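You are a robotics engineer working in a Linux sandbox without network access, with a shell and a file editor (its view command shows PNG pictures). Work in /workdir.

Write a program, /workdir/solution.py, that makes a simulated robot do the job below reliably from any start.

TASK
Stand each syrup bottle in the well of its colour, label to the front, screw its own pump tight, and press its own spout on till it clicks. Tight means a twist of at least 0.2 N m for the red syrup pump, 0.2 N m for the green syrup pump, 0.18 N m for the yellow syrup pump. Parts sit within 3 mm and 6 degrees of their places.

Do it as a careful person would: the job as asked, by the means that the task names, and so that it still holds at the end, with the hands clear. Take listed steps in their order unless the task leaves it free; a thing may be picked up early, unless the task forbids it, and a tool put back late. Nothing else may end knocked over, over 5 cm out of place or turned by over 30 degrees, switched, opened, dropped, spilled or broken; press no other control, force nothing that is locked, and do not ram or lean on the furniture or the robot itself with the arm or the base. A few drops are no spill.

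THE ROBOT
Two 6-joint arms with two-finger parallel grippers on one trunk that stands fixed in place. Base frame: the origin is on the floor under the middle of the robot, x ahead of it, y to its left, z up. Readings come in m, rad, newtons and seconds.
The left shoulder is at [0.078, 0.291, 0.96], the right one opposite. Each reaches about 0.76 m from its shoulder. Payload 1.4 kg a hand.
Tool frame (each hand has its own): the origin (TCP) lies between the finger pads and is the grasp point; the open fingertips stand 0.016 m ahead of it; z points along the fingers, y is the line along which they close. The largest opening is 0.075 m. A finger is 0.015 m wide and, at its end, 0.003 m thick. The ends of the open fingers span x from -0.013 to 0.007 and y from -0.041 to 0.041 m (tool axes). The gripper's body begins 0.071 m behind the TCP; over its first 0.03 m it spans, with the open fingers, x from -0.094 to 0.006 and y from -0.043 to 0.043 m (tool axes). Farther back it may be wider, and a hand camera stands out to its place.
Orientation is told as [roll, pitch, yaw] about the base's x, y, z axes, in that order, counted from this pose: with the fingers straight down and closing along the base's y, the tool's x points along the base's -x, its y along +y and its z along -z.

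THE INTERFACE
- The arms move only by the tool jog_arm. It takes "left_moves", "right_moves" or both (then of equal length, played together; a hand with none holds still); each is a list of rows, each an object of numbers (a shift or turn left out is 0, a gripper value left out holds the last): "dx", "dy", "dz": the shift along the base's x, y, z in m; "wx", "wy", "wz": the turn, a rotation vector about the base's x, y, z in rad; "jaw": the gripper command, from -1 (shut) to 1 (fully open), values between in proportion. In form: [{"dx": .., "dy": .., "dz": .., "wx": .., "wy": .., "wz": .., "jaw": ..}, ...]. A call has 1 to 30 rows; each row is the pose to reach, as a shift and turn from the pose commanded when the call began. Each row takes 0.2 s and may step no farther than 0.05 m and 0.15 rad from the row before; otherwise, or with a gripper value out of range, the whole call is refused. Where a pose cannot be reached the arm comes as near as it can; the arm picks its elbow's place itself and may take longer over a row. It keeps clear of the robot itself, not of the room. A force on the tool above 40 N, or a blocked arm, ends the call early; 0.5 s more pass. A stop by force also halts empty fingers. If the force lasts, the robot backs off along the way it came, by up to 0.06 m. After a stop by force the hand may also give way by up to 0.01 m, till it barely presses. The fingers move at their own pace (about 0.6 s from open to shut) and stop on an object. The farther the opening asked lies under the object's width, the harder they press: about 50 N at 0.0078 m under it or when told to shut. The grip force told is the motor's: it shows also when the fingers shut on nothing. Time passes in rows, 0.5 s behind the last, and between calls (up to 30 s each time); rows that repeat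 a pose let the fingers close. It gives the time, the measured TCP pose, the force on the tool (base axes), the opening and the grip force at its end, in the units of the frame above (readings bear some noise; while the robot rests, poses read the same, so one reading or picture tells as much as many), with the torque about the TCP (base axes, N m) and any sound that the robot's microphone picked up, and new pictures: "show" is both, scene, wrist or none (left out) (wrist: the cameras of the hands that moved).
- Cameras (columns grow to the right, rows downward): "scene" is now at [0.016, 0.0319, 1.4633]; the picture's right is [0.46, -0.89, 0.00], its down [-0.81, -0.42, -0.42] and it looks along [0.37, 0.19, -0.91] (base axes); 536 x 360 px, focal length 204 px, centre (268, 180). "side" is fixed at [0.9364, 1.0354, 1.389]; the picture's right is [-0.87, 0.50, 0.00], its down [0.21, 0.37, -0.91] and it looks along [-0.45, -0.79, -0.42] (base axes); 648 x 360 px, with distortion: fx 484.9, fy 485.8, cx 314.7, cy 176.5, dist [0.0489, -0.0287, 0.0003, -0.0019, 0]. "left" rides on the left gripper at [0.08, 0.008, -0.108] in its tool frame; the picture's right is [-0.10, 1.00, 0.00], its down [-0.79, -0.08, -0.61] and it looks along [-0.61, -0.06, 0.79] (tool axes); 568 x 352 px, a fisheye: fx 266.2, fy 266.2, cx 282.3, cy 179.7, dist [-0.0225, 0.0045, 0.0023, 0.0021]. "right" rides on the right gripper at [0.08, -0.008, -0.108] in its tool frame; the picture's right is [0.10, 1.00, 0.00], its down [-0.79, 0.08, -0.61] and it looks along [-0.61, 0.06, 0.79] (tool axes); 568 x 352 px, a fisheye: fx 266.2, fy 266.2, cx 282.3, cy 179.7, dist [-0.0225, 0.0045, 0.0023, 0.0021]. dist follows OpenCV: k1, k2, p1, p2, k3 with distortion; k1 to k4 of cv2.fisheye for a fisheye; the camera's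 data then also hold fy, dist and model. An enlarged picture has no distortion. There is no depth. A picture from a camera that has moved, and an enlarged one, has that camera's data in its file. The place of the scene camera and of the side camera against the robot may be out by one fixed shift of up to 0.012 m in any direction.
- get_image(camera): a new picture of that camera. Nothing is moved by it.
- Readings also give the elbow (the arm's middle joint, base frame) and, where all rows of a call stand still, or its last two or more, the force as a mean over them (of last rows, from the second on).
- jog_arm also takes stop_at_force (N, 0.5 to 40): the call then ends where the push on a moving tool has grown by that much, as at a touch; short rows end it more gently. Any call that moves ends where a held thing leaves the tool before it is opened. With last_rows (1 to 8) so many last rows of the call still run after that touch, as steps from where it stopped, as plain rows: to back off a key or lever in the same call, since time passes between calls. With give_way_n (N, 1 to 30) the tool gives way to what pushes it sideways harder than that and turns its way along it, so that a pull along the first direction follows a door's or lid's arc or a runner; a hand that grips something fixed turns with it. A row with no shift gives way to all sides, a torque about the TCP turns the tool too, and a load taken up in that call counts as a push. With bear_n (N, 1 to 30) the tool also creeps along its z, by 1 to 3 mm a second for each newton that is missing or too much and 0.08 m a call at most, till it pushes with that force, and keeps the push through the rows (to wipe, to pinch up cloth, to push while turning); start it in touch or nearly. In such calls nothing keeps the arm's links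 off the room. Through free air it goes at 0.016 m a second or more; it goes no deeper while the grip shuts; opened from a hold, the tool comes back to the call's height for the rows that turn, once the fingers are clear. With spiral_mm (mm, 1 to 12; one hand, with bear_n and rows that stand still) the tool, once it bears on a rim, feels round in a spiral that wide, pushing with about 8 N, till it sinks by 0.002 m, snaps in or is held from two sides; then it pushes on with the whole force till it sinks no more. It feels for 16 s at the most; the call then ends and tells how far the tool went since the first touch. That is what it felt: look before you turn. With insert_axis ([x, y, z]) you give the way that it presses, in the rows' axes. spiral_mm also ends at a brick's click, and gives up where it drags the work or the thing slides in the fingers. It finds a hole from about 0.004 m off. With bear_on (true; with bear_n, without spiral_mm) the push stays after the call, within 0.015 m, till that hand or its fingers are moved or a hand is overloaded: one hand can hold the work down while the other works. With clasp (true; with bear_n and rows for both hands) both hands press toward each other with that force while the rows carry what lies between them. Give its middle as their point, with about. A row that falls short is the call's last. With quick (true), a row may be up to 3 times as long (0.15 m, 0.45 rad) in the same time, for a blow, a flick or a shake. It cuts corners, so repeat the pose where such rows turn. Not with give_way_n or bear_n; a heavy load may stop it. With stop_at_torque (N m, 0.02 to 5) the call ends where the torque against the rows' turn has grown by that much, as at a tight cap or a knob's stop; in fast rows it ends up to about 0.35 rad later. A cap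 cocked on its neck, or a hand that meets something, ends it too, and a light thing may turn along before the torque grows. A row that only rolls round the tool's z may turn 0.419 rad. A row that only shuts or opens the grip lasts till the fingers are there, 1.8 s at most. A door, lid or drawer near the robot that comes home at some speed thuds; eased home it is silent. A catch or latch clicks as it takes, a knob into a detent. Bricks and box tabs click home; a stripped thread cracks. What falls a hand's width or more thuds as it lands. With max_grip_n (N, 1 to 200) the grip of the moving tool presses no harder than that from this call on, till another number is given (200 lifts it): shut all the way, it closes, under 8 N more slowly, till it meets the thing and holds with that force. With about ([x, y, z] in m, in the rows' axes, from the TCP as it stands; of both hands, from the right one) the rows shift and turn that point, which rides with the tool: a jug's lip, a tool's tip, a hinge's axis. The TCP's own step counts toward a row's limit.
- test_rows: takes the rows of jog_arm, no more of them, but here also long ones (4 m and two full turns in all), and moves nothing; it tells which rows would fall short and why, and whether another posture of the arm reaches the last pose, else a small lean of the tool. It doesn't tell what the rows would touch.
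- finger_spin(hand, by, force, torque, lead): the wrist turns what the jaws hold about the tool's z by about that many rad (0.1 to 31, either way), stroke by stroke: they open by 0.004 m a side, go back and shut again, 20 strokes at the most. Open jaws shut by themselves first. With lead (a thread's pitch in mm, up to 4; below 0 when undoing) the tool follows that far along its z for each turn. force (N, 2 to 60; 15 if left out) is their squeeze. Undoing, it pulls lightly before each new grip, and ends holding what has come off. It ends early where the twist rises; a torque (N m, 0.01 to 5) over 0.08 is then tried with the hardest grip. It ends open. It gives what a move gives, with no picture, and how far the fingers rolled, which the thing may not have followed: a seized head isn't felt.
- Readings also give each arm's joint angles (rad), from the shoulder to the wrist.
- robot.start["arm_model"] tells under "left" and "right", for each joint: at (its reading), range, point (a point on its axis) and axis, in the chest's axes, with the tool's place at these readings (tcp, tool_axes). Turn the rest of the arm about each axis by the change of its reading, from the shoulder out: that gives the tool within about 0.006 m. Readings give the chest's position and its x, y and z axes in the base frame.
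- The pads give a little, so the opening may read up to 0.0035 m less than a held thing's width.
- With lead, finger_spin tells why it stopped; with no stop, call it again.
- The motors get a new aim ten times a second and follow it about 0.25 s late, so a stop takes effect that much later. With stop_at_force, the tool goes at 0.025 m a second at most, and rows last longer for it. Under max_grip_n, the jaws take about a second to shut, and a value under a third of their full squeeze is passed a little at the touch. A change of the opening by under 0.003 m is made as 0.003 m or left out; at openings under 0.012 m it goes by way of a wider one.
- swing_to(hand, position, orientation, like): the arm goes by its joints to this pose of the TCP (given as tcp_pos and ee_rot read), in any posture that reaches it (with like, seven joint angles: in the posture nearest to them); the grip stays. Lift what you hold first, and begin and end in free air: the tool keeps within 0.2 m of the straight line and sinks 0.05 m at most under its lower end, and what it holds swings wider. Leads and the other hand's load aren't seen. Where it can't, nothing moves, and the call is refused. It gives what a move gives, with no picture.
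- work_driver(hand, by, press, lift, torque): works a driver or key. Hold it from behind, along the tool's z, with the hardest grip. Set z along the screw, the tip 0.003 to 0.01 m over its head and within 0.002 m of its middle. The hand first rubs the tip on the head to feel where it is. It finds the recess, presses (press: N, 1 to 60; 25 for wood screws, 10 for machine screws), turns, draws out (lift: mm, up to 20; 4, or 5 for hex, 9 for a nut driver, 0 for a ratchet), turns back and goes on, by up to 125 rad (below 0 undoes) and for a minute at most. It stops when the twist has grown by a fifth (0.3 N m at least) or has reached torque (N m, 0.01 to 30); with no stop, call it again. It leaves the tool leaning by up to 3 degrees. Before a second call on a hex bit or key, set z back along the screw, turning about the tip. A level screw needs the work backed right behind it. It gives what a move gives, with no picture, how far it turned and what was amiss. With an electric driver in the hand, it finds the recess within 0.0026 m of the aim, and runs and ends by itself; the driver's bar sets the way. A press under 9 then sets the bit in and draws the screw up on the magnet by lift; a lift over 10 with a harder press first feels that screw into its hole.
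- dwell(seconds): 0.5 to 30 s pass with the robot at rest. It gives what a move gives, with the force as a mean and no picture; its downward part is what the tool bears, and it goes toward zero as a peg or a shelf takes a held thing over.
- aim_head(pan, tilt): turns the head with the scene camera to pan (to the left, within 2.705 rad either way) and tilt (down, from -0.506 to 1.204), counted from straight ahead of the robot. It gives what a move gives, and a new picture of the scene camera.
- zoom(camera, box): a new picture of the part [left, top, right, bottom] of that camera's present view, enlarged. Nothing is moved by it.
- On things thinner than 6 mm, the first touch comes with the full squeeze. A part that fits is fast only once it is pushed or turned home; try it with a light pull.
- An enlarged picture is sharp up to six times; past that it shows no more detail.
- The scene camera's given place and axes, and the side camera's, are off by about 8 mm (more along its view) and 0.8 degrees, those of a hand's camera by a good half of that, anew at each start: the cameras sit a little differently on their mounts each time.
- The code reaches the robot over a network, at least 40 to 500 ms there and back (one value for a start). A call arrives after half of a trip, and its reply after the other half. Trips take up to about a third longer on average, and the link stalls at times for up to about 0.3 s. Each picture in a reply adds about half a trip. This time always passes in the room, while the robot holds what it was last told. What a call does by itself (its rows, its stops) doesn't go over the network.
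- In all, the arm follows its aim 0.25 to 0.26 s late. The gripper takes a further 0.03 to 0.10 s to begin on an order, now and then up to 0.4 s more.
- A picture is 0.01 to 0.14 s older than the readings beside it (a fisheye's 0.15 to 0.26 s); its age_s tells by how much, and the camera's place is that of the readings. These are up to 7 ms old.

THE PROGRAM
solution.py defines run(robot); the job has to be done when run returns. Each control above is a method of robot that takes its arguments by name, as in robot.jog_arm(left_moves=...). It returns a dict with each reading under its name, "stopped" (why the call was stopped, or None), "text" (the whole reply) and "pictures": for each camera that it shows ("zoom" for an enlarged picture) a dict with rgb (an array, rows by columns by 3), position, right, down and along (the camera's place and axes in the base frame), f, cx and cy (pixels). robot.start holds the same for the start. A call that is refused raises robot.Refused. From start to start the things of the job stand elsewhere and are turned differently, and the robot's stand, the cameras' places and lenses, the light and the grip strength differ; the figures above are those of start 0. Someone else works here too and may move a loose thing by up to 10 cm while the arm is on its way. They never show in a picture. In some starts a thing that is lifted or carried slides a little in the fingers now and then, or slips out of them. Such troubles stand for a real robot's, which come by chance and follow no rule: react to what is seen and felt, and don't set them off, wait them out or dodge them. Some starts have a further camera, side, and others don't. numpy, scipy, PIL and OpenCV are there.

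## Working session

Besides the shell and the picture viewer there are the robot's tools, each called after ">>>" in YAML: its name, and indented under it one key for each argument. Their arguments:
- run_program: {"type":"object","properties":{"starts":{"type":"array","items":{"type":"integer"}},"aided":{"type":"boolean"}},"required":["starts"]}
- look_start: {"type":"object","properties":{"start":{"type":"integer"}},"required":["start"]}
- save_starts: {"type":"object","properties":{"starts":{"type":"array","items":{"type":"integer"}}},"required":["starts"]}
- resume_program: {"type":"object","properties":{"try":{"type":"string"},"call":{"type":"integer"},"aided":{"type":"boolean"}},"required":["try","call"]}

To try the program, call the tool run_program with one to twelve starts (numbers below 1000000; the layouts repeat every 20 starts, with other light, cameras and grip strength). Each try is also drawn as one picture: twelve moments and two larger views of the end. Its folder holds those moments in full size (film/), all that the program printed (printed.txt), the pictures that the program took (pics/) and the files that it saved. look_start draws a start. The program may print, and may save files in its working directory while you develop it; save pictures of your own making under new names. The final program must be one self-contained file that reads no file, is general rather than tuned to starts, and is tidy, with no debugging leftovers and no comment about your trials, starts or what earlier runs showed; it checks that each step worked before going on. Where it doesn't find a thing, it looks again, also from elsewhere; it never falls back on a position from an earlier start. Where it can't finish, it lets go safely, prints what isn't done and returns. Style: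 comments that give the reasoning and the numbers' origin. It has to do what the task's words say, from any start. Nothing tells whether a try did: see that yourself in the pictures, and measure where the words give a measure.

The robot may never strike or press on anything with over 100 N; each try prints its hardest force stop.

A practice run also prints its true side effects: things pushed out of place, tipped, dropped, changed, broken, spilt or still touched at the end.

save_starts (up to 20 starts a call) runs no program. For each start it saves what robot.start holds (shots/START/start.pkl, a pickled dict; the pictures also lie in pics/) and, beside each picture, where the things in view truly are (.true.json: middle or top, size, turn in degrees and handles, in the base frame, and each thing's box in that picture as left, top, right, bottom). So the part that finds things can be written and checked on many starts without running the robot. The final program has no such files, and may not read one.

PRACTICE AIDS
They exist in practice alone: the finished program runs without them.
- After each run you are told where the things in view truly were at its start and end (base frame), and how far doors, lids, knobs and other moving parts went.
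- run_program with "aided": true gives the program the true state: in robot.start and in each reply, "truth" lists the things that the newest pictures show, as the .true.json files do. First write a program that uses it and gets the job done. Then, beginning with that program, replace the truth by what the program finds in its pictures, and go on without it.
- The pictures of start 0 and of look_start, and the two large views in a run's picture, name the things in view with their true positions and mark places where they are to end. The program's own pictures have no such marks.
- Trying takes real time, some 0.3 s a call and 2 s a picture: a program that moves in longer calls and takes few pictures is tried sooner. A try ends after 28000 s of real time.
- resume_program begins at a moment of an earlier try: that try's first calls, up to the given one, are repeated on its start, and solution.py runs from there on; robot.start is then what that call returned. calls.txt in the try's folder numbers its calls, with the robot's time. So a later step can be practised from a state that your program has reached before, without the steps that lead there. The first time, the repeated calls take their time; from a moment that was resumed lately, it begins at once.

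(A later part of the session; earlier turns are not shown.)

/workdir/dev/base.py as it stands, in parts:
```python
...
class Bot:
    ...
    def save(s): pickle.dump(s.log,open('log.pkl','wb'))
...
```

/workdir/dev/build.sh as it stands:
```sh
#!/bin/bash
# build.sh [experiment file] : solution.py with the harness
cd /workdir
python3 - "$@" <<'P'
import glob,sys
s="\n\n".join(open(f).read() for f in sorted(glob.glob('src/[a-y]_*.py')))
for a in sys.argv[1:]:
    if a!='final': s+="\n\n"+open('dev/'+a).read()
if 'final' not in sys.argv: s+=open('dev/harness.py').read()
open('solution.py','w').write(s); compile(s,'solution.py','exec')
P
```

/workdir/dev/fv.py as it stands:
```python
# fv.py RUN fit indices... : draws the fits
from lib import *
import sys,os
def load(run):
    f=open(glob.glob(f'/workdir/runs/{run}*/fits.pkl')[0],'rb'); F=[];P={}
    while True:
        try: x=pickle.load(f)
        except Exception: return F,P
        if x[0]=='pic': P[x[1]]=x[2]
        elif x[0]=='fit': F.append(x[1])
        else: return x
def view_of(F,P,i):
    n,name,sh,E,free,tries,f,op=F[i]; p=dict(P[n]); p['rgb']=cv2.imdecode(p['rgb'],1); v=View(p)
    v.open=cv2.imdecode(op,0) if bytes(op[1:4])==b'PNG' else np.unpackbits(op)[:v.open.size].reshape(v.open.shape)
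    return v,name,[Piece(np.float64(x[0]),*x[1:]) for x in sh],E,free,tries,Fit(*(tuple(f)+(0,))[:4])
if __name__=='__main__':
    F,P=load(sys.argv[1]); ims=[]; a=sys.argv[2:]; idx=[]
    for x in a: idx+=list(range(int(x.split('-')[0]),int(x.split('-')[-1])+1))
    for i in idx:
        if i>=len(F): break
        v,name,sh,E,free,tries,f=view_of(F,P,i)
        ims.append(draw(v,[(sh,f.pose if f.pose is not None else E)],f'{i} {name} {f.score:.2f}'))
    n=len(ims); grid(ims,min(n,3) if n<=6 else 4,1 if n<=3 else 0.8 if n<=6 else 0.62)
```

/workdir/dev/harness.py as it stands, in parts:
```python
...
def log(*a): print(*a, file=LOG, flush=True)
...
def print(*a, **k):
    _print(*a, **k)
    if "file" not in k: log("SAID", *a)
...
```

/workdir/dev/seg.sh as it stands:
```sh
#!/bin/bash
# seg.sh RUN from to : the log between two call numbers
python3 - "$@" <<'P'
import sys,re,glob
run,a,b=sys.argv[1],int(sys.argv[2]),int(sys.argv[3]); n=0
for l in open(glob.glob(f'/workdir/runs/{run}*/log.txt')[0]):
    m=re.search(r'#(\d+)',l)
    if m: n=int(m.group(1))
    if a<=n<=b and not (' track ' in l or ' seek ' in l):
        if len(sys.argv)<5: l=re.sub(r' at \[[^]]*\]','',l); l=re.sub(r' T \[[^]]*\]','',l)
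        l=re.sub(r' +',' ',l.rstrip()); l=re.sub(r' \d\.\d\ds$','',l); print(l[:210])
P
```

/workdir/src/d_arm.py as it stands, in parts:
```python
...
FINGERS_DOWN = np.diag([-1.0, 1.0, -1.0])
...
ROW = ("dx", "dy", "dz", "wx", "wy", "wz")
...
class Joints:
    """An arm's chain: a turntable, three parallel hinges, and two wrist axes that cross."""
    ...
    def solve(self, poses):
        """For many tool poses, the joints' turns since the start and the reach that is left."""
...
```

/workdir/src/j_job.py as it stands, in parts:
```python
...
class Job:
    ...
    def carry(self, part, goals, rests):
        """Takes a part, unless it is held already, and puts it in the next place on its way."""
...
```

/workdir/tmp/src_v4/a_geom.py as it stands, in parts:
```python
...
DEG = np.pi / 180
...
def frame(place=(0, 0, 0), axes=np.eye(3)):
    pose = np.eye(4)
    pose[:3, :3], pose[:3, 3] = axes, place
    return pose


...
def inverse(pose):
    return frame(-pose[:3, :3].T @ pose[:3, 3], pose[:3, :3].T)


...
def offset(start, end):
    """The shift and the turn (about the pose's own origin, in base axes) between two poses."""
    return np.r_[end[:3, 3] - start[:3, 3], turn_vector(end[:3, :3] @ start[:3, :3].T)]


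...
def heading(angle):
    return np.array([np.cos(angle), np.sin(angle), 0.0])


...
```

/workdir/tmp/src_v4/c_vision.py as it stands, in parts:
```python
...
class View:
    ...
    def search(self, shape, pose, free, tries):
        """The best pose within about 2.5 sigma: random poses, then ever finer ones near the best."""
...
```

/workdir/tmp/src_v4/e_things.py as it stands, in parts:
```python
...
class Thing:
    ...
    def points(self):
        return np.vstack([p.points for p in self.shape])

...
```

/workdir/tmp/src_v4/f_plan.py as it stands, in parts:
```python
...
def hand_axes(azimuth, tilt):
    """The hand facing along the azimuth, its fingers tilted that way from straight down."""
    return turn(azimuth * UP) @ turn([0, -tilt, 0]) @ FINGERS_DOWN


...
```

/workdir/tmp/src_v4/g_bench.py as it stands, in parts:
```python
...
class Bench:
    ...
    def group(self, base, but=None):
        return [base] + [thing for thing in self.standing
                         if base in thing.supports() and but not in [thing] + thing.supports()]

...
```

View /workdir/tmp/a.png

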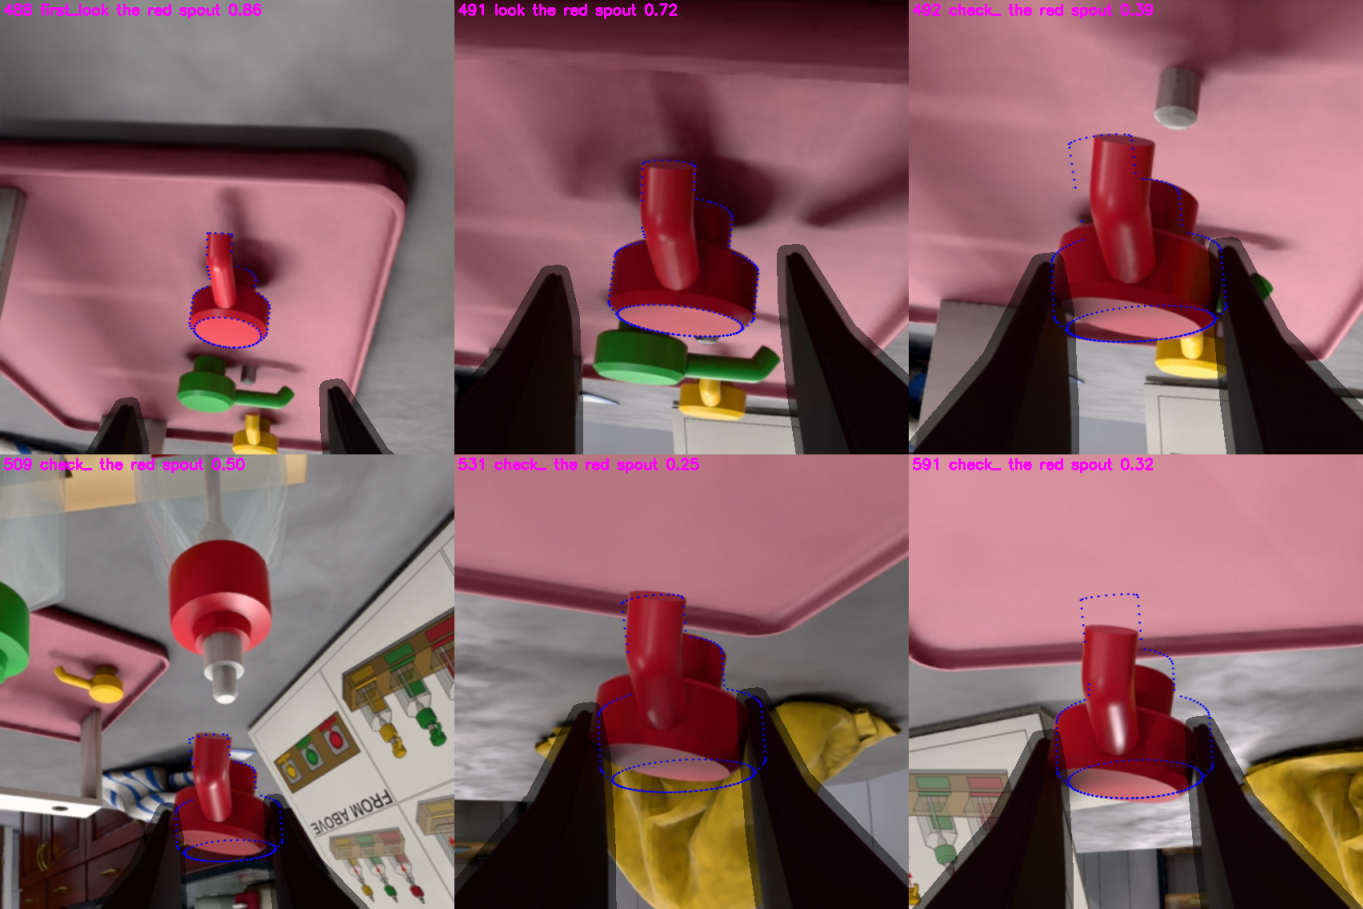

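```bash
cd /workdir/dev; grep -E "STEP|SAID|SLID|MOVED" ../runs/039_start101/log.txt | tail -14 | cut -c1-120; grep "check_ the yellow spout" ../runs/039_start101/log.txt | cut -c1-120; grep -E "STEP|SAID|SLID|MOVED" ../runs/039_start118/log.txt | tail -22 | cut -c1-120; grep -B2 "SAID" ../runs/039_start118/log.txt | grep fit | cut -c1-130;  grep -B3 "SAID the rack" ../runs/039_start119/log.txt | cut -c1-160
```

```text
STEP press_home #762 the red spout to the red pump [496.16 111.93 878.  ] left az -66 tilt 23
STEP take #774 the green spout [440.66 -33.03 734.  ] left az 24 tilt 22
STEP onto_stem #789 the green spout to the green pump [414.77 136.56 878.  ] left az -88 tilt 21
STEP press_home #807 the green spout to the green pump [414.77 136.56 878.  ] left az -90 tilt 21
STEP take #820 the yellow spout [525.71 -27.06 734.  ] left az 4 tilt 31
STEP onto_stem #835 the yellow spout to the yellow pump [333.43 161.17 878.  ] left az -110 tilt 29
SAID the yellow spout is not seen in the fingers
STEP onto_stem #840 the yellow spout to the yellow pump [333.43 161.17 878.  ] left az -110 tilt 28
SAID the yellow spout is not seen in the fingers
STEP set_down #842 the yellow spout to None [420. 425. 734.] left az -33 tilt 28
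STEP take #853 the yellow spout [419.14 427.4  734.  ] left az 8 tilt 30
STEP onto_stem #868 the yellow spout to the yellow pump [333.42 161.18 878.  ] left az -67 tilt 30
STEP press_home #886 the yellow spout to the yellow pump [333.42 161.18 878.  ] left az -67 tilt 30
SAID All three bottles are done.
  fit628 #835 check_ the yellow spout f981 score 0.56 shown 0.74 m 0.46 d [ 1.88  0.84 -0.74] [ 0.6  -0.87  3.38] 0.14s
  fit633 #837 check_ the yellow spout f412 score 0.49 shown 0.74 m 0.53 d [ 0.41  0.24 -0.44] [-0.05 -1.39  0.29] 0.12s
  fit639 #839 check_ the yellow spout f412 score 0.37 shown 0.74 m 0.46 d [-0.2  -0.02  0.26] [0.1  0.52 0.21] 0.10s
  fit645 #840 check_ the yellow spout f671 score 0.36 shown 0.75 m 0.44 d [-0.05 -0.1   0.17] [0.2  0.77 0.49] 0.12s
  fit650 #842 check_ the yellow spout f414 score 0.38 shown 0.73 m 0.46 d [0.31 0.09 0.07] [ 0.05  0.85 -0.07] 0.11s
  fit655 #844 check_ the yellow spout f371 score 0.71 shown 0.74 m 0.64 d [-0.23  0.13  0.22] [ 0.09  0.7  -1.37] 0.11s
  fit668 #868 check_ the yellow spout f916 score 0.92 shown 0.74 m 0.91 d [0.51 0.53 0.38] [0.13 0.06 0.04] 0.11s
  fit669 #870 check_ the yellow spout f386 score 0.98 shown 0.74 m 0.96 d [ 0.4   0.39 -0.31] [-0.01 -0.08 -0.19] 0.11s
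  fit671 #872 check_ the yellow spout f414 score 1.00 shown 0.73 m 0.96 d [ 0.09 -0.01 -0.03] [ 0.03 -0.05  0.15] 0.10s
  fit673 #873 check_ the yellow spout f667 score 1.00 shown 0.75 m 0.97 d [-0.23 -0.23  0.14] [-0.04  0.04  0.02] 0.11s
  fit675 #875 check_ the yellow spout f403 score 1.00 shown 0.73 m 0.98 d [ 0.31  0.28 -0.22] [-0.   -0.    0.03] 0.10s
  fit677 #876 check_ the yellow spout f699 score 1.00 shown 0.75 m 0.98 d [-0.25 -0.21  0.17] [-0.02  0.01  0.04] 0.10s
  fit679 #878 check_ the yellow spout f403 score 1.00 shown 0.73 m 0.98 d [ 0.26  0.21 -0.14] [-0.01 -0.    0.  ] 0.10s
  fit681 #879 check_ the yellow spout f749 score 1.00 shown 0.74 m 0.98 d [-0.33 -0.28  0.19] [-0.03  0.01  0.01] 0.13s
  fit683 #881 check_ the yellow spout f400 score 1.00 shown 0.75 m 0.98 d [ 0.28  0.24 -0.19] [ 0.03 -0.03 -0.  ] 0.11s
  fit685 #882 check_ the yellow spout f795 score 1.00 shown 0.74 m 0.98 d [-0.38 -0.3   0.26] [-0.05  0.01  0.06] 0.13s
  fit687 #885 check_ the yellow spout f400 score 1.00 shown 0.73 m 0.98 d [ 0.24  0.18 -0.15] [-0.02 -0.    0.07] 0.09s
  fit689 #886 check_ the yellow spout f866 score 1.00 shown 0.74 m 0.98 d [-0.28 -0.28  0.1 ] [-0.03  0.07 -0.03] 0.12s
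STEP onto_stem #742 the red spout to the red pump [570.27  22.03 878.  ] right az 38 tilt 40
STEP press_home #761 the red spout to the red pump [570.27  22.03 878.  ] right az 38 tilt 40
STEP take #772 the green spout [ 532.   -132.19  734.  ] right az -2 tilt 30
STEP set_down #783 the green spout to None [395.   0. 730.] right az -31 tilt 30
STEP take #794 the green spout [391.64  -1.17 730.  ] left az 10 tilt 30
SAID the green spout is not where it was
STEP take #806 the green spout [337.95  51.47 734.  ] left az 1 tilt 40
SAID the green spout is not where it was
STEP take #812 the yellow spout [ 620.7  -136.22  734.  ] right az -2 tilt 30
STEP set_down #826 the yellow spout to None [395.   0. 730.] right az -30 tilt 29
STEP take #838 the yellow spout [393.05  -2.46 730.  ] left az 10 tilt 30
SAID the yellow spout is not where it was
STEP take #844 the yellow spout [391.19  -1.89 734.  ] left az 11 tilt 20
SAID the yellow spout is not where it was
STEP take #850 the green spout [337.92  51.45 734.  ] right az 121 tilt 40
STEP onto_stem #862 the green spout to the green pump [497.55  65.88 878.  ] right az 38 tilt 40
STEP press_home #880 the green spout to the green pump [497.55  65.88 878.  ] right az 39 tilt 41
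STEP take #892 the yellow spout [390.87  -2.41 734.  ] right az 129 tilt 30
STEP onto_stem #906 the yellow spout to the yellow pump [424.71 109.62 878.  ] right az 39 tilt 31
SLID #910 the yellow spout [ 0.16 -0.08  0.05] [ 0.03 -0.16  4.01]
STEP press_home #924 the yellow spout to the yellow pump [424.71 109.62 878.  ] right az 39 tilt 31
SAID All three bottles are done.
  fit718 #800 look the green spout f929 score 0.00 shown 1.00 m 0.00 d [ 0. -0.  0.] [0. 0. 0.] 0.16s
  fit727 #808 first_look the green spout f968 score 0.00 shown 0.00 m -inf d [0. 0. 0.] [0. 0. 0.] 0.15s
  fit747 #840 first_look the yellow spout f1192 score 0.00 shown 0.00 m -inf d [0. 0. 0.] [0. 0. 0.] 0.21s
  fit756 #846 first_look the yellow spout f1192 score 0.00 shown 0.00 m -inf d [0. 0. 0.] [0. 0. 0.] 0.31s
STEP take #561 the red pump [ 423.77 -241.19  833.  ] left az -62 tilt 50
  #562 t1063 l n29 to [ 168.06 -677.39  -89.39] [ -9.81 -37.94 -99.4 ]  at [ 377.4 -164.5  909.3] w48.8 F [-0.3, 1.1, -0.2] T [0.02, 0.04, 0.06]  
  fit378 #563 first_look the rack f398 score 0.03 shown 1.00 m 0.49 d [-4.09 -6.23 -0.99] [6.1  0.96 0.35] 0.63s
SAID the rack is not where it was
```

```bash
cd /workdir/dev; ./seg.sh 039_start118 783 809 x | cut -c1-170;  ./seg.sh 039_start118 838 847 x | cut -c1-170; python3 fv.py 039_start118 716 717 718 727 747 756; cp ../tmp/a.png ../tmp/b.png; python3 fv.py 039_start101 628 645; cp ../tmp/a.png ../tmp/c.png;  python3 fv.py 039_start119 378;  python3 -c "
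from PIL import Image
a=Image.open('../tmp/b.png');b=Image.open('../tmp/c.png');d=Image.open('../tmp/a.png')
a=a.resize((1020,680));b=b.resize((680,340));d=d.resize((340,340))
c=Image.new('RGB',(1020,1020));c.paste(a,(0,0));c.paste(b,(0,680));c.paste(d,(680,680));c.save('../tmp/a.png')"
```

```text
 fit709 #783 check_ the green spout f896 score 0.89 shown 0.72 m 0.91 d [-0.64 -0.23 0.25] [-1.12 -0.04 0.69]
STEP set_down #783 the green spout to None [395. 0. 730.] right az -31 tilt 30
 #784 t1658 r n13 to [-156.25 143.03 49.86] [ 2.82 1.29 -28.88] at [356.6 14.9 838.1] w26.7 F [-1.4, -1.3, -0.2] T [0.03, 0.0, -0.02]
 fit710 #785 check_ the green spout f302 score 1.00 shown 0.73 m 0.98 d [ 0.2 0.02 -0.12] [0.02 0.05 0.06]
 fit711 #785 first_look the stand f302 score 0.74 shown 0.75 m 0.83 d [ 0.1 -0.72 -1.83] [-0.97 -0.21 -0.12]
 #786 t1663 r n11 to [ 18.33 -11.52 -53.25] [-0.61 0.76 -0.78] at [375.5 2.3 786.3] w26.7 F [0.6, -0.5, 0.9] T [-0.02, 0.0, -0.02]
 #787 t1668 r n30 to [ 0. 0. -44.41] [0. 0. 0.] {'stop_at_force': 6} at [375.8 3.4 759.4] w26.7 F [-1.1, 0.3, 3.0] T [0.0, 0.01, -0.03] stopped in row 23 (right hand): th
 #788 t1670 r n23 to [ 0. 0. -29.35] [0. 0. 0.] {'stop_at_force': 6} at [375.9 3.3 759.4] w26.7 F [-1.3, 0.0, 2.3] T [-0.02, 0.03, 0.0] stopped in row 6 (right hand): the
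 #789 t1671 r n3 to [0. 0. 0.] [0. 0. 0.] at [375.5 2.5 758.8] w43.7 F [-0.3, 0.3, -0.6] T [-0.01, -0.01, -0.03]
 #790 t1674 r n9 to [-40.11 21.51 77.02] [-0.23 0.07 -0.1 ] at [334.8 23.8 832.5] w43.7 F [-0.6, -0.2, -0.9] T [0.03, 0.08, 0.02]
 #791 t1678 r n18 to [-133.03 -523.52 166.67] [ 8.85 13.18 -7.62] at [ 202.3 -500.4 1001.3] w43.7 F [-1.6, 0.9, -0.7] T [-0.01, 0.04, 0.0]
STEP take #794 the green spout [391.64 -1.17 730. ] left az 10 tilt 30
 #795 t1686 l n26 to [ 124.9 -511.33 -165.52] [ 4.97 -14.76 -30.82] at [326.6 -15. 836.1] w44.3 F [-0.6, 2.4, -0.2] T [-0.01, 0.01, 0.04]
 fit716 #796 first_look the green spout f710 score 0.88 shown 1.00 m 0.87 d [2.34 4.6 2.04] [ 0.1 -0.99 0.46]
 #797 t1689 l n7 to [5.19 1.14 0.78] [-0.37 -0.78 -0.24] at [332.3 -15.6 836.4] w44.3 F [-0.5, -1.2, 0.4] T [0.02, 0.0, 0.02]
 fit717 #798 look the green spout f1140 score 0.86 shown 1.00 m 0.87 d [-0.86 -0.65 0.8 ] [-0.12 0.06 0.06]
 #799 t1691 l n6 to [ 21.59 4.35 -37.94] [ 0.04 0.12 -0.1 ] at [355.1 -11. 801.2] w44.3 F [-0.7, -0.6, 0.4] T [0.01, -0.04, 0.01]
 fit718 #800 look the green spout f929 score 0.00 shown 1.00 m 0.00 d [ 0. -0. 0.] [0. 0. 0.]
SAID the green spout is not where it was
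 #801 t1693 l n3 to [0. 0. 0.] [0. 0. 0.] at [355.1 -10.8 801. ] w44.3 F [0.2, 0.1, 1.6] T [0.07, 0.0, 0.01]
 #802 t1696 l n10 to [-45.2 -7.97 77.81] [ 0.14 -0.23 0.09] at [309.7 -19.4 873.3] w44.3 F [0.5, -0.3, -0.6] T [-0.02, 0.0, -0.03]
 #803 t1700 l n17 to [-100.94 513.61 125.19] [-6.18 15.25 29.76] at [ 209.2 494.6 1001.2] w44.3 F [-0.8, -0.1, -1.2] T [0.04, 0.03, 0.03]
STEP take #806 the green spout [337.95 51.47 734. ] left az 1 tilt 40
 #807 t1705 l n22 to [ 54.04 -449.13 -170.22] [ 7.13 -25.59 -38.23] at [199.1 342.2 963.8] w44.3 F [0.0, 0.1, 1.1] T [0.0, 0.01, 0.01]
 fit727 #808 first_look the green spout f968 score 0.00 shown 0.00 m -inf d [0. 0. 0.] [0. 0. 0.]
SAID the green spout is not where it was
 #809 t1708 l n15 to [-35.75 436.32 163.6 ] [-6.17 21.28 36.93] at [ 163.4 621.8 1082.4] w44.3 F [0.2, -1.2, -0.8] T [0.04, 0.0, 0.0]
STEP take #838 the yellow spout [393.05 -2.46 730. ] left az 10 tilt 30
 #839 t1767 l n29 to [ 124.64 -510.89 -165.9 ] [ 6.33 -15.08 -29.12] at [ 158.7 623.6 1086. ] w44.3 F [-0.2, -2.1, -1.6] T [0.04, -0.02, -0.01]
 fit747 #840 first_look the yellow spout f1192 score 0.00 shown 0.00 m -inf d [0. 0. 0.] [0. 0. 0.]
SAID the yellow spout is not where it was
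 #841 t1769 l n24 to [-124.64 510.89 165.9 ] [-5.16 14.7 29.32] at [ 156.8 626.7 1085.7] w44.3 F [-0.7, -1.3, -0.6] T [0.01, -0.02, 0.01]
STEP take #844 the yellow spout [391.19 -1.89 734. ] left az 11 tilt 20
 #845 t1773 l n30 to [ 138.56 -508.36 -154.69] [ 1.81 -5.11 -28.55] at [ 155.5 626.8 1086. ] w44.3 F [0.8, 0.9, 1.1] T [-0.05, -0.05, 0.0]
 fit756 #846 first_look the yellow spout f1192 score 0.00 shown 0.00 m -inf d [0. 0. 0.] [0. 0. 0.]
SAID the yellow spout is not where it was
 #847 t1774 l n24 to [-138.56 508.36 154.69] [-3.89 5.75 28.37] at [ 153.7 630.8 1087.2] w44.3 F [-0.1, -2.0, -1.3] T [0.01, -0.04, 0.04]
```

View /workdir/tmp/a.png

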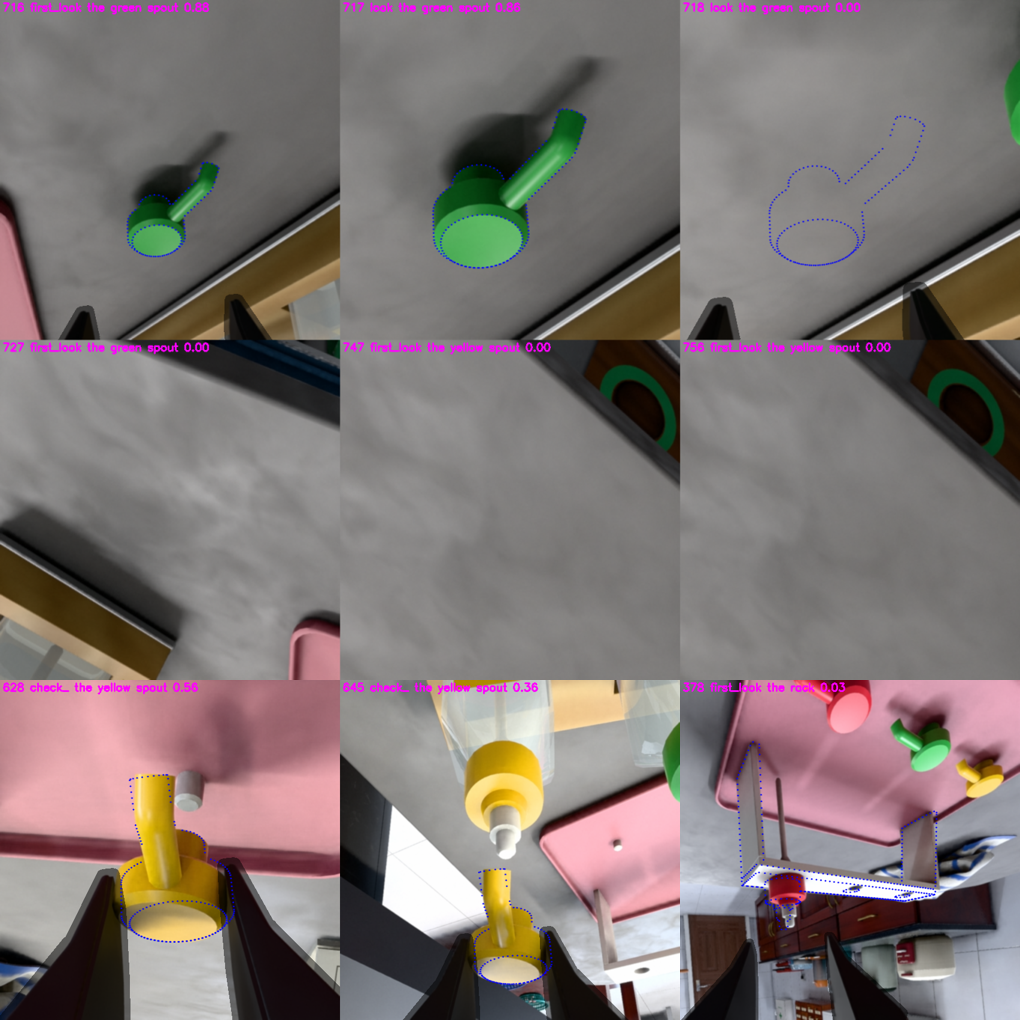

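```bash
cd /workdir; sed -n 805,811p runs/039_start118/calls.txt | cut -c1-600; ls runs/039_start118/pics | tail -3; python3 - <<'P'
import re,glob,numpy as np
# calls whose measured travel differs much from the commanded one
for f in sorted(glob.glob('runs/03[79]_*/log.txt')):
    last={}
    for l in open(f):
        m=re.match(r'\s+#(\d+) t\d+ (\w) n(\d+) to \[([^]]*)\] \[([^]]*)\].* at \[([^]]*)\]',l)
        if not m: continue
        a=m.group(2); to=np.array(m.group(4).split(),float); at=np.array(m.group(6).split(),float)
        if a in last and 'stopped' not in l and np.linalg.norm(at-last[a]-to)>22: print(f[5:17],m.group(1),a,to,at-last[a],at)
        last[a]=at
P
```

```text
805 1700.3 s zoom
806 1700.6 s zoom
807 1705.0 s jog_arm
808 1705.2 s zoom
809 1707.6 s jog_arm
810 1707.8 s zoom
811 1708.1 s zoom
990_zoom.png
991_zoom.json
991_zoom.png
037_start41/ 752 l [ 12.76 -12.27  23.96] [ 2.3 -1.1  6.6] [501.1  88.8 902.1]
037_start49/ 887 l [ 14.05 -14.05  25.93] [-0.3  0.7  3.9] [378.2  45.3 908.3]
037_start58/ 49 l [ 8.12 -4.41 69.99] [ 4.2 -1.4 44.9] [566.4   5.  887.6]
037_start58/ 201 r [ 7.86 10.8  70.65] [ 3.   1.6 45.3] [560.8  26.4 896.1]
039_start103 776 l [ 12.17 -10.8   24.9 ] [ 1.3 -1.1  4.9] [544.9  63.7 909.8]
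039_start104 869 l [13.48 -5.12 18.6 ] [-1.2  0.   2.6] [518.1 100.4 905.1]
039_start107 742 r [11.48  7.25 20.62] [-0.3 -1.8  3.2] [514.6  41.9 905.4]
039_start108 828 l [14.49 -6.8  20.59] [ 0.6 -1.4  4. ] [518.  101.9 910.1]
039_start109 840 l [ 10.16 -10.11  18.52] [-1.7  0.6  1.4] [376.4  45.1 908.6]
039_start117 969 r [ 6.2  13.41 23.17] [-0.1  1.4  4.2] [442.4  83.8 901.1]
039_start118 764 r [11.2   8.09 22.24] [0.5 0.1 4.5] [558.3  21.3 911. ]
039_start118 807 l [  54.04 -449.13 -170.22] [ -10.1 -152.4  -37.4] [199.1 342.2 963.8]
039_start118 809 l [-35.75 436.32 163.6 ] [-35.7 279.6 118.6] [ 163.4  621.8 1082.4]
039_start118 839 l [ 124.64 -510.89 -165.9 ] [-2.   1.2  1.3] [ 158.7  623.6 1086. ]
039_start118 841 l [-124.64  510.89  165.9 ] [-1.9  3.1 -0.3] [ 156.8  626.7 1085.7]
039_start118 845 l [ 138.56 -508.36 -154.69] [-1.3  0.1  0.3] [ 155.5  626.8 1086. ]
039_start118 847 l [-138.56  508.36  154.69] [-1.8  4.   1.2] [ 153.7  630.8 1087.2]
039_start118 883 r [10.83  9.35 21.06] [-0.2 -1.7  3. ] [480.4  63.7 907.7]
```

```bash
cd /workdir; cp solution.py tmp/solution_039.py; cat > solution.py <<'P'
def run(robot):
    print(robot.start["text"][:1500])
    print({k: v for k, v in robot.start.items() if k not in ("text", "pictures", "arm_model")})
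P
```

```text
(no output)
```

>>> resume_program:
  try: "039_start118"
  call: 807

```text
start 118: the program ran to its end; ended at 1705 s after 0 calls; force stops 0; side effects: none; picture: runs/040_start118/film.png
truly, at the start (base frame, m): syrup stand middle [0.483, 0.059, 0.749], turned 148.0 degrees; red syrup bottle middle [0.495, 0.352, 0.794], turned -94.0 degrees; green syrup bottle middle [0.575, 0.267, 0.794], turned -94.0 degrees; yellow syrup bottle middle [0.405, 0.278, 0.794], turned -94.0 degrees; red syrup pump middle [0.581, -0.222, 0.807], turned -93.0 degrees; red pump spout middle [0.413, -0.129, 0.745], turned -93.0 degrees; green syrup pump middle [0.412, -0.213, 0.807], turned -93.0 degrees; green pump spout middle [0.498, -0.133, 0.745], turned -93.0 degrees; yellow syrup pump middle [0.497, -0.217, 0.807], turned -93.0 degrees; yellow pump spout middle [0.583, -0.138, 0.745], turned -93.0 degrees; syrup bottle tray middle [0.493, 0.312, 0.735], turned -94.0 degrees; syrup pump tray middle [0.499, -0.175, 0.781], turned -93.0 degrees
truly, at the end (base frame, m): syrup stand middle [0.483, 0.06, 0.749], turned 148.0 degrees; red syrup bottle middle [0.555, 0.015, 0.799], turned 148.0 degrees; green syrup bottle middle [0.483, 0.059, 0.799], turned 146.0 degrees; yellow syrup bottle middle [0.411, 0.104, 0.799], turned 145.0 degrees; red syrup pump middle [0.555, 0.015, 0.818], turned -93.0 degrees; red pump spout middle [0.563, 0.027, 0.889], turned 147.0 degrees; green syrup pump middle [0.483, 0.059, 0.818], turned -50.0 degrees; green pump spout middle [0.318, 0.058, 0.741], turned -129.0 degrees; yellow syrup pump middle [0.411, 0.104, 0.818], turned -35.0 degrees; yellow pump spout middle [0.584, -0.138, 0.745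], turned -93.0 degrees; syrup bottle tray middle [0.493, 0.312, 0.736], turned -94.0 degrees
time_s: 1705.0
left_tcp_pos: [0.1994, 0.3421, 0.9637]
left_ee_rot: [0.009, -0.41, 0.403]
left_force: [0.1, -0.2, 0.4]
left_ft_torque: [-0.02, 0.03, 0.01]
left_grip_width: 0.0443
left_gripper_force: 0.1
left_joint angles: [-0.26, -0.737, 0.0, 2.363, 1.11, 1.635, 0.133]
left_elbow: [-0.0918, 0.26, 1.1562]
left hand out of reach, approached as far as the arm can: row 7 (row 7: the arm would meet the robot's body; short by 0.02 m and 0.035 rad)
right_tcp_pos: [0.2029, -0.5008, 1.0018]
right_ee_rot: [0.04, -0.239, -0.761]
right_force: [-0.4, -0.2, -0.2]
right_ft_torque: [-0.01, -0.02, -0.01]
right_grip_width: 0.0437
right_gripper_force: 0.0
right_joint angles: [-0.976, -0.138, 0.0, 1.852, 1.203, 1.482, -0.209]
right_elbow: [0.051, -0.2861, 1.2211]
left joints allow a turn about the tool's z of: [0.0, -1.92]
chest position: [-0.0001, -0.0, 0.9599]
chest axes: [[1.0, 0.0, 0.0], [0.0, 1.0, 0.0], [0.0, 0.0, 1.0]]
head pan, tilt: [0.202, 1.0]
{'stopped': None, 'time_s': 1705.0, 'left_tcp_pos': [0.1994, 0.3421, 0.9637], 'left_ee_rot': [0.009, -0.41, 0.403], 'left_force': [0.1, -0.2, 0.4], 'left_ft_torque': [-0.02, 0.03, 0.01], 'left_grip_width': 0.0443, 'left_gripper_force': 0.1, 'left_joint angles': [-0.26, -0.737, 0.0, 2.363, 1.11, 1.635, 0.133], 'left_elbow': [-0.0918, 0.26, 1.1562], 'left hand out of reach, approached as far as the arm can': "row 7 (row 7: the arm would meet the robot's body; short by 0.02 m and 0.035 rad)", 'right_tcp_pos': [0.2029, -0.5008, 1.0018], 'right_ee_rot': [0.04, -0.239, -0.761], 'right_force': [-0.4, -0.2, -0.2], 'right_ft_torque': [-0.01, -0.02, -0.01], 'right_grip_width': 0.0437, 'right_gripper_force': 0.0, 'right_joint angles': [-0.976, -0.138, 0.0, 1.852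, 1.203, 1.482, -0.209], 'right_elbow': [0.051, -0.2861, 1.2211], "left joints allow a turn about the tool's z of": [0.0, -1.92], 'chest position': [-0.0001, -0.0, 0.9599], 'chest axes': [[1.0, 0.0, 0.0], [0.0, 1.0, 0.0], [0.0, 0.0, 1.0]], 'head pan, tilt': [0.202, 1.0]}
```

```bash
cd /workdir; cat > dev/x22.py <<'P'
def experiment(robot):
    s = robot.start
    def pos(r): return np.array(r["left_tcp_pos"]) * 1e3, np.array(r["left_ee_rot"])
    r = robot.jog_arm(left_moves=[{}] * 4); print("zero", *pos(r), [k for k in r if "reach" in k])
    r = robot.jog_arm(left_moves=[{"dx": 0.02 * k} for k in (1, 2, 3, 4, 5, 5, 5, 5)]); print("+100x", *pos(r), [k for k in r if "reach" in k])
    t = robot.test_rows(left_moves=[{"dx": -0.02 * k} for k in range(1, 10)]); print(t["text"][:700], list(t))
P
dev/build.sh x22.py
```

```text
(no output)
```

>>> resume_program:
  try: "039_start118"
  call: 807

```text
start 118: the program ran to its end; ended at 1707 s after 1 calls; force stops 0; side effects: none; picture: runs/041_start118/film.png
truly, at the start (base frame, m): syrup stand middle [0.483, 0.059, 0.749], turned 148.0 degrees; red syrup bottle middle [0.495, 0.352, 0.794], turned -94.0 degrees; green syrup bottle middle [0.575, 0.267, 0.794], turned -94.0 degrees; yellow syrup bottle middle [0.405, 0.278, 0.794], turned -94.0 degrees; red syrup pump middle [0.581, -0.222, 0.807], turned -93.0 degrees; red pump spout middle [0.413, -0.129, 0.745], turned -93.0 degrees; green syrup pump middle [0.412, -0.213, 0.807], turned -93.0 degrees; green pump spout middle [0.498, -0.133, 0.745], turned -93.0 degrees; yellow syrup pump middle [0.497, -0.217, 0.807], turned -93.0 degrees; yellow pump spout middle [0.583, -0.138, 0.745], turned -93.0 degrees; syrup bottle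 tray middle [0.493, 0.312, 0.735], turned -94.0 degrees; syrup pump tray middle [0.499, -0.175, 0.781], turned -93.0 degrees
truly, at the end (base frame, m): syrup stand middle [0.483, 0.06, 0.749], turned 148.0 degrees; red syrup bottle middle [0.555, 0.015, 0.799], turned 148.0 degrees; green syrup bottle middle [0.483, 0.059, 0.799], turned 146.0 degrees; yellow syrup bottle middle [0.411, 0.104, 0.799], turned 145.0 degrees; red syrup pump middle [0.555, 0.015, 0.818], turned -93.0 degrees; red pump spout middle [0.563, 0.027, 0.889], turned 147.0 degrees; green syrup pump middle [0.483, 0.059, 0.818], turned -50.0 degrees; green pump spout middle [0.318, 0.058, 0.741], turned -129.0 degrees; yellow syrup pump middle [0.411, 0.104, 0.818], turned -35.0 degrees; yellow pump spout middle [0.584, -0.138, 0.745], turned -93.0 degrees; syrup bottle tray middle [0.493, 0.312, 0.736], turned -94.0 degrees
CRASH le "solution.py", line 2044, in call
    log(f"  #{N[0]} t{s.t:.0f} {h[0]} n{len(rows)} to", np.array([rows[-1][x] for x in ("dx","dy","dz")]) * 1e3, np.array([rows[-1][x] for x in ("wx","wy","wz")]) / DEG,
                                                                  ~~~~~~~~^^^
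KeyError: 'dx'
```

```bash
cd /workdir; cat > dev/x22.py <<'P'
def experiment(robot):
    import json
    robot = robot.r
    def pos(r): return np.array(r["left_tcp_pos"]) * 1e3, np.array(r["left_ee_rot"])
    r = robot.jog_arm(left_moves=[{"dx": 0}] * 4); print("zero", *pos(r), [k for k in r if "reach" in k])
    r = robot.jog_arm(left_moves=[{"dx": 0.02 * k} for k in (1, 2, 3, 4, 5, 6, 7, 7, 7, 7)]); print("+140x", *pos(r), [k for k in r if "reach" in k])
    t = robot.test_rows(left_moves=[{"dx": -0.02 * k} for k in range(1, 13)]); print(t["text"][:700], list(t))
    axes = Rotation.from_euler("xyz", r["left_ee_rot"]).as_matrix() @ FINGERS_DOWN
    now = frame(r["left_tcp_pos"], axes)
    out = []
    for b, z, tilt, rel in itertools.product((-75, -50, -25, 0, 30, 60), (0.76, 0.86, 0.96, 1.06), (-20, 10, 30, 50), (-60, 0, 60)):
        poses = [frame(np.array([0.078, 0.291, z]) + rr * heading(b * DEG), hand_axes((b + rel) * DEG, tilt * DEG)) for rr in np.arange(0.40, 0.105, -0.01)]
        t = robot.test_rows(left_moves=[dict(zip(ROW, offset(now, p).tolist())) for p in poses])
        out.append((b, z, tilt, rel, t["text"]))
    json.dump(out, open("map.json", "w"))
P
dev/build.sh x22.py
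```

```text
(no output)
```

>>> resume_program:
  try: "039_start118"
  call: 807

```text
start 118: the program ran to its end; ended at 1760 s after 291 calls; force stops 0; side effects: none; picture: runs/042_start118/film.png
truly, at the start (base frame, m): syrup stand middle [0.483, 0.059, 0.749], turned 148.0 degrees; red syrup bottle middle [0.495, 0.352, 0.794], turned -94.0 degrees; green syrup bottle middle [0.575, 0.267, 0.794], turned -94.0 degrees; yellow syrup bottle middle [0.405, 0.278, 0.794], turned -94.0 degrees; red syrup pump middle [0.581, -0.222, 0.807], turned -93.0 degrees; red pump spout middle [0.413, -0.129, 0.745], turned -93.0 degrees; green syrup pump middle [0.412, -0.213, 0.807], turned -93.0 degrees; green pump spout middle [0.498, -0.133, 0.745], turned -93.0 degrees; yellow syrup pump middle [0.497, -0.217, 0.807], turned -93.0 degrees; yellow pump spout middle [0.583, -0.138, 0.745], turned -93.0 degrees; syrup bottle tray middle [0.493, 0.312, 0.735], turned -94.0 degrees; syrup pump tray middle [0.499, -0.175, 0.781], turned -93.0 degrees
truly, at the end (base frame, m): syrup stand middle [0.483, 0.06, 0.749], turned 148.0 degrees; red syrup bottle middle [0.555, 0.015, 0.799], turned 148.0 degrees; green syrup bottle middle [0.483, 0.059, 0.799], turned 146.0 degrees; yellow syrup bottle middle [0.411, 0.104, 0.799], turned 145.0 degrees; red syrup pump middle [0.555, 0.015, 0.818], turned -93.0 degrees; red pump spout middle [0.563, 0.027, 0.889], turned 147.0 degrees; green syrup pump middle [0.483, 0.059, 0.818], turned -50.0 degrees; green pump spout middle [0.318, 0.058, 0.741], turned -129.0 degrees; yellow syrup pump middle [0.411, 0.104, 0.818], turned -35.0 degrees; yellow pump spout middle [0.584, -0.138, 0.745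], turned -93.0 degrees; syrup bottle tray middle [0.493, 0.312, 0.736], turned -94.0 degrees
zero [199.8 342.6 963.8] [ 0.01 -0.41  0.41] []
+140x [338.2 342.5 962.9] [ 0.01 -0.41  0.41] []
left hand would fall short: row 8, 9, 10, 11, 12 (row 8: the arm would meet the robot's body; short by 0.022 m and 0.0 rad; no clear posture reaches the last pose from here) ['stopped', 'text', 'left hand would fall short', 'pictures']
```

```bash
cd /workdir/dev; cat lib.py | head -20; cat > t50.py <<'P'
from lib import *
import json,re,pickle
M=json.load(open(glob.glob('/workdir/runs/042*/map.json')[0]))
st=pickle.load(open('/workdir/shots/18/start.pkl','rb'))
chest = frame(st["chest position"], np.transpose(st["chest axes"]))
J=Joints(st["arm_model"]["left"],chest); print(J.points, J.wrist, J.tool[:3,3], np.degrees(J.limits).round(0).tolist())
R=np.arange(0.40, 0.105, -0.01)
for b,z,tilt,rel,t in M:
    m=re.search(r'short: row ([\d, ]+) \((.*)',t); bad=set(map(int,m.group(1).split(','))) if m else set()
    poses=np.array([frame(np.array([0.078, 0.291, z]) + rr * heading(b * DEG), hand_axes((b + rel) * DEG, tilt * DEG)) for rr in R])
    room=J.room(poses); ang=J.solve(poses)[0]
    wrong=[k for k in range(len(R)) if room[k]>0 and k+1 in bad]
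    if wrong:
        k=wrong[0]; w=carry(poses[k]@inverse(J.tool),J.wrist)
        print(b,z,tilt,rel,'r %.2f..%.2f'%(R[k],R[wrong[-1]]),'wrist r %.3f z %.3f'%(np.hypot(*(w[:2]-J.points[0][:2])),w[2]),'room %.0f'%(room[k]/DEG),(ang[k]/DEG).round(0)[:5],m.group(2)[7:40])
P
python3 t50.py > ../tmp/o.txt; head -9 ../tmp/o.txt; wc -l ../tmp/o.txt; grep -E "^(-50|0) " ../tmp/o.txt | cut -c1-140
```

```text
import glob,pickle,json,time
from PIL import Image
for _f in sorted(glob.glob('/workdir/src/[a-y]_*.py')): exec(compile(open(_f).read(),_f,'exec'))
np.set_printoptions(precision=4,suppress=True,linewidth=200)
def draw(v,items,txt='',sc=1):
    im=np.clip(v.rgb,0,255).astype(np.uint8).copy(); im[v.open==0]//=2
    if sc!=1: im=cv2.resize(im,None,fx=sc,fy=sc,interpolation=cv2.INTER_CUBIC)
    for sh,T in items:
        if T is None: continue
        for u in v.edges(sh,T,np.linalg.norm(T[:3,3])/v.focal*7/sc)[1]:
            if abs(u).max()<5000: cv2.circle(im,tuple(np.round(((u+.5)*sc-.5)*16).astype(int)),12,(0,0,255),-1,cv2.LINE_AA,4)
    cv2.putText(im,txt,(4,18),0,0.6,(255,0,255),2)
    return im
def grid(ims,cols,sc=1,out='/workdir/tmp/a.png'):
    h=max(i.shape[0] for i in ims);w=max(i.shape[1] for i in ims)
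    W=np.zeros((h*((len(ims)+cols-1)//cols),w*min(cols,len(ims)),3),np.uint8)
    for k,i in enumerate(ims): W[k//cols*h:k//cols*h+i.shape[0],k%cols*w:k%cols*w+i.shape[1]]=i
    Image.fromarray(cv2.resize(W,None,fx=sc,fy=sc,interpolation=cv2.INTER_AREA)).save(out)
def true_pose(t):
    n=t['name']; c=np.array(t['centre']); y=(t['yaw']+90)*DEG
[[0.0601 0.3    0.919 ]
 [0.0776 0.3097 0.9599]
 [0.0989 0.3214 1.2228]
 [0.3195 0.4436 1.2169]
 [0.3534 0.4624 1.1426]
 [0.3184 0.4433 1.1076]] [0.3188 0.4432 1.143 ] [0.2729 0.4432 0.9772] [[-119.0, 202.0], [-93.0, 113.0], [-98.0, 75.0], [-163.0, 13.0], [-88.0, 88.0], [-90.0, 146.0]]
-75 0.76 -20 -60 r 0.40..0.11 wrist r 0.468 z 0.901 room 15 [113.  58. -34. -11.  15.] the arm would meet the robot's bo
-75 0.76 -20 0 r 0.39..0.11 wrist r 0.502 z 0.901 room 0 [102.  73. -64.  11.   0.] the arm would meet the robot's bo
-75 0.76 -20 60 r 0.33..0.11 wrist r 0.405 z 0.901 room 35 [ 90.  45.  -9. -23. -15.] the arm would meet the robot's bo
148 ../tmp/o.txt
-50 0.76 -20 -60 r 0.25..0.11 wrist r 0.327 z 0.901 room 48 [ 93.  33.  16. -35.  14.]  the arm would meet the robot's b
-50 0.76 -20 0 r 0.17..0.11 wrist r 0.287 z 0.901 room 47 [ 77.  29.  25. -35.   0.] joint 4 at its end (1 is at the s
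-50 0.76 -20 60 r 0.13..0.11 wrist r 0.218 z 0.901 room 32 [ 54.  19.  44. -47. -12.]  the arm would meet the robot's b
-50 0.76 10 -60 r 0.23..0.11 wrist r 0.256 z 0.931 room 35 [ 80.  13.  40. -59.  -9.]  the arm would meet the robot's b
-50 0.76 10 0 r 0.24..0.11 wrist r 0.273 z 0.931 room 38 [ 77.  15.  38. -63.  -1.]  the arm would meet the robot's b
-50 0.76 10 60 r 0.30..0.11 wrist r 0.326 z 0.931 room 53 [ 75.  24.  22. -52.   8.]  the arm would meet the robot's b
-50 0.76 30 -60 r 0.22..0.11 wrist r 0.221 z 0.926 room 25 [ 67.   8.  50. -69. -29.]  the arm would meet the robot's b
-50 0.76 30 0 r 0.27..0.17 wrist r 0.243 z 0.926 room 24 [ 77.  10.  51. -92.  -1.]  the arm would meet the robot's b
-50 0.76 30 60 r 0.35..0.11 wrist r 0.347 z 0.926 room 56 [ 84.  27.  20. -60.  27.] the arm would meet the robot's bo
-50 0.76 50 -60 r 0.20..0.12 wrist r 0.193 z 0.901 room 20 [ 50.  13.  55. -70. -50.]  the arm would meet the robot's b
-50 0.76 50 0 r 0.25..0.25 wrist r 0.169 z 0.901 room 2 [  76.   19.   73. -143.   -2.]  the arm would meet the robot's b
-50 0.76 50 60 r 0.33..0.11 wrist r 0.309 z 0.901 room 40 [ 94.  26.  32. -75.  47.] the arm would meet the robot's bo
-50 0.86 -20 -60 r 0.18..0.11 wrist r 0.259 z 1.001 room 32 [ 96.   6.  28. -20.  13.]  the arm would meet the robot's b
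-50 0.86 -20 0 r 0.16..0.11 wrist r 0.277 z 1.001 room 26 [ 77.  11.  22. -14.   0.] joint 4 at its end (1 is at the s
-50 0.86 -20 60 r 0.15..0.11 wrist r 0.237 z 1.001 room 32 [ 56.   2.  33. -19. -12.]  the arm would meet the robot's b
-50 0.86 10 -60 r 0.17..0.11 wrist r 0.196 z 1.031 room 32 [ 80. -18.  43. -31.  -9.]  the arm would meet the robot's b
-50 0.86 10 0 r 0.16..0.11 wrist r 0.193 z 1.031 room 31 [ 77. -20.  45. -35.  -1.]  the arm would meet the robot's b
-50 0.86 10 60 r 0.14..0.11 wrist r 0.167 z 1.031 room 27 [ 72. -26.  48. -29.   8.]  the arm would meet the robot's b
-50 0.86 30 -60 r 0.17..0.11 wrist r 0.172 z 1.026 room 27 [ 63. -24.  49. -33. -29.]  the arm would meet the robot's b
-50 0.86 30 0 r 0.18..0.11 wrist r 0.153 z 1.026 room 18 [ 76. -36.  57. -51.  -2.]  the arm would meet the robot's b
-50 0.86 30 60 r 0.14..0.11 wrist r 0.139 z 1.026 room 21 [ 92. -34.  54. -30.  28.]  the arm would meet the robot's b
-50 0.86 50 -60 r 0.17..0.12 wrist r 0.167 z 1.001 room 22 [ 45. -17.  50. -29. -50.]  the arm would meet the robot's b
-50 0.86 50 0 r 0.28..0.14 wrist r 0.199 z 1.001 room 15 [ 77. -20.  60. -91.  -2.]  the arm would meet the robot's b
-50 0.86 50 60 r 0.36..0.11 wrist r 0.338 z 1.001 room 41 [ 92.  13.  19. -52.  47.] the arm would meet the robot's bo
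-50 0.96 30 0 r 0.16..0.11 wrist r 0.134 z 1.126 room 35 [ 76. -46.  38. -22.  -2.]  the arm would meet the robot's b
-50 0.96 50 0 r 0.20..0.11 wrist r 0.119 z 1.101 room 25 [ 75. -57.  50. -43.  -3.]  the arm would meet the robot's b
0 0.76 -20 -60 r 0.11..0.11 wrist r 0.200 z 0.901 room 27 [ 57.  17.  48. -49.  10.]  the arm would meet the robot's b
0 0.76 -20 60 r 0.11..0.11 wrist r 0.193 z 0.901 room 25 [  6.  16.  50. -51. -12.]  the arm would meet the robot's b
0 0.76 10 -60 r 0.14..0.11 wrist r 0.166 z 0.931 room 14 [ 36.  -2.  61. -65.  -8.]  the arm would meet the robot's b
0 0.76 10 0 r 0.19..0.11 wrist r 0.222 z 0.931 room 26 [ 31.   7.  50. -67.  -0.]  the arm would meet the robot's b
0 0.76 10 60 r 0.15..0.11 wrist r 0.175 z 0.931 room 16 [ 28.  -1.  59. -64.   8.]  the arm would meet the robot's b
0 0.76 30 -60 r 0.15..0.11 wrist r 0.148 z 0.926 room 8 [ 17.  -5.  67. -73. -29.]  the arm would meet the robot's b
0 0.76 30 0 r 0.23..0.17 wrist r 0.203 z 0.926 room 15 [ 32.   4.  60. -95.   1.]  the arm would meet the robot's b
0 0.76 30 60 r 0.17..0.11 wrist r 0.172 z 0.926 room 14 [ 45.   0.  61. -69.  29.]  the arm would meet the robot's b
0 0.76 50 -60 r 0.14..0.11 wrist r 0.133 z 0.901 room 8 [ -6.   7.  67. -68. -50.]  the arm would meet the robot's b
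0 0.76 50 60 r 0.15..0.12 wrist r 0.152 z 0.901 room 14 [ 68.  10.  61. -62.  49.]  the arm would meet the robot's b
0 0.86 10 0 r 0.16..0.11 wrist r 0.192 z 1.031 room 30 [ 32. -20.  45. -35.   0.]  the arm would meet the robot's b
0 0.86 30 0 r 0.18..0.11 wrist r 0.153 z 1.026 room 18 [ 32. -37.  57. -51.   1.]  the arm would meet the robot's b
0 0.86 50 -60 r 0.15..0.11 wrist r 0.141 z 1.001 room 20 [ -4. -25.  56. -28. -50.]  the arm would meet the robot's b
0 0.86 50 0 r 0.23..0.14 wrist r 0.149 z 1.001 room 7 [ 32. -37.  69. -82.   2.]  the arm would meet the robot's b
0 0.86 50 60 r 0.15..0.12 wrist r 0.152 z 1.001 room 15 [ 68. -19.  52. -24.  49.]  the arm would meet the robot's b
0 0.96 30 0 r 0.15..0.11 wrist r 0.123 z 1.126 room 33 [ 33. -49.  39. -20.   2.]  the arm would meet the robot's b
0 0.96 50 0 r 0.20..0.11 wrist r 0.119 z 1.101 room 25 [ 33. -57.  50. -43.   3.]  the arm would meet the robot's b
```

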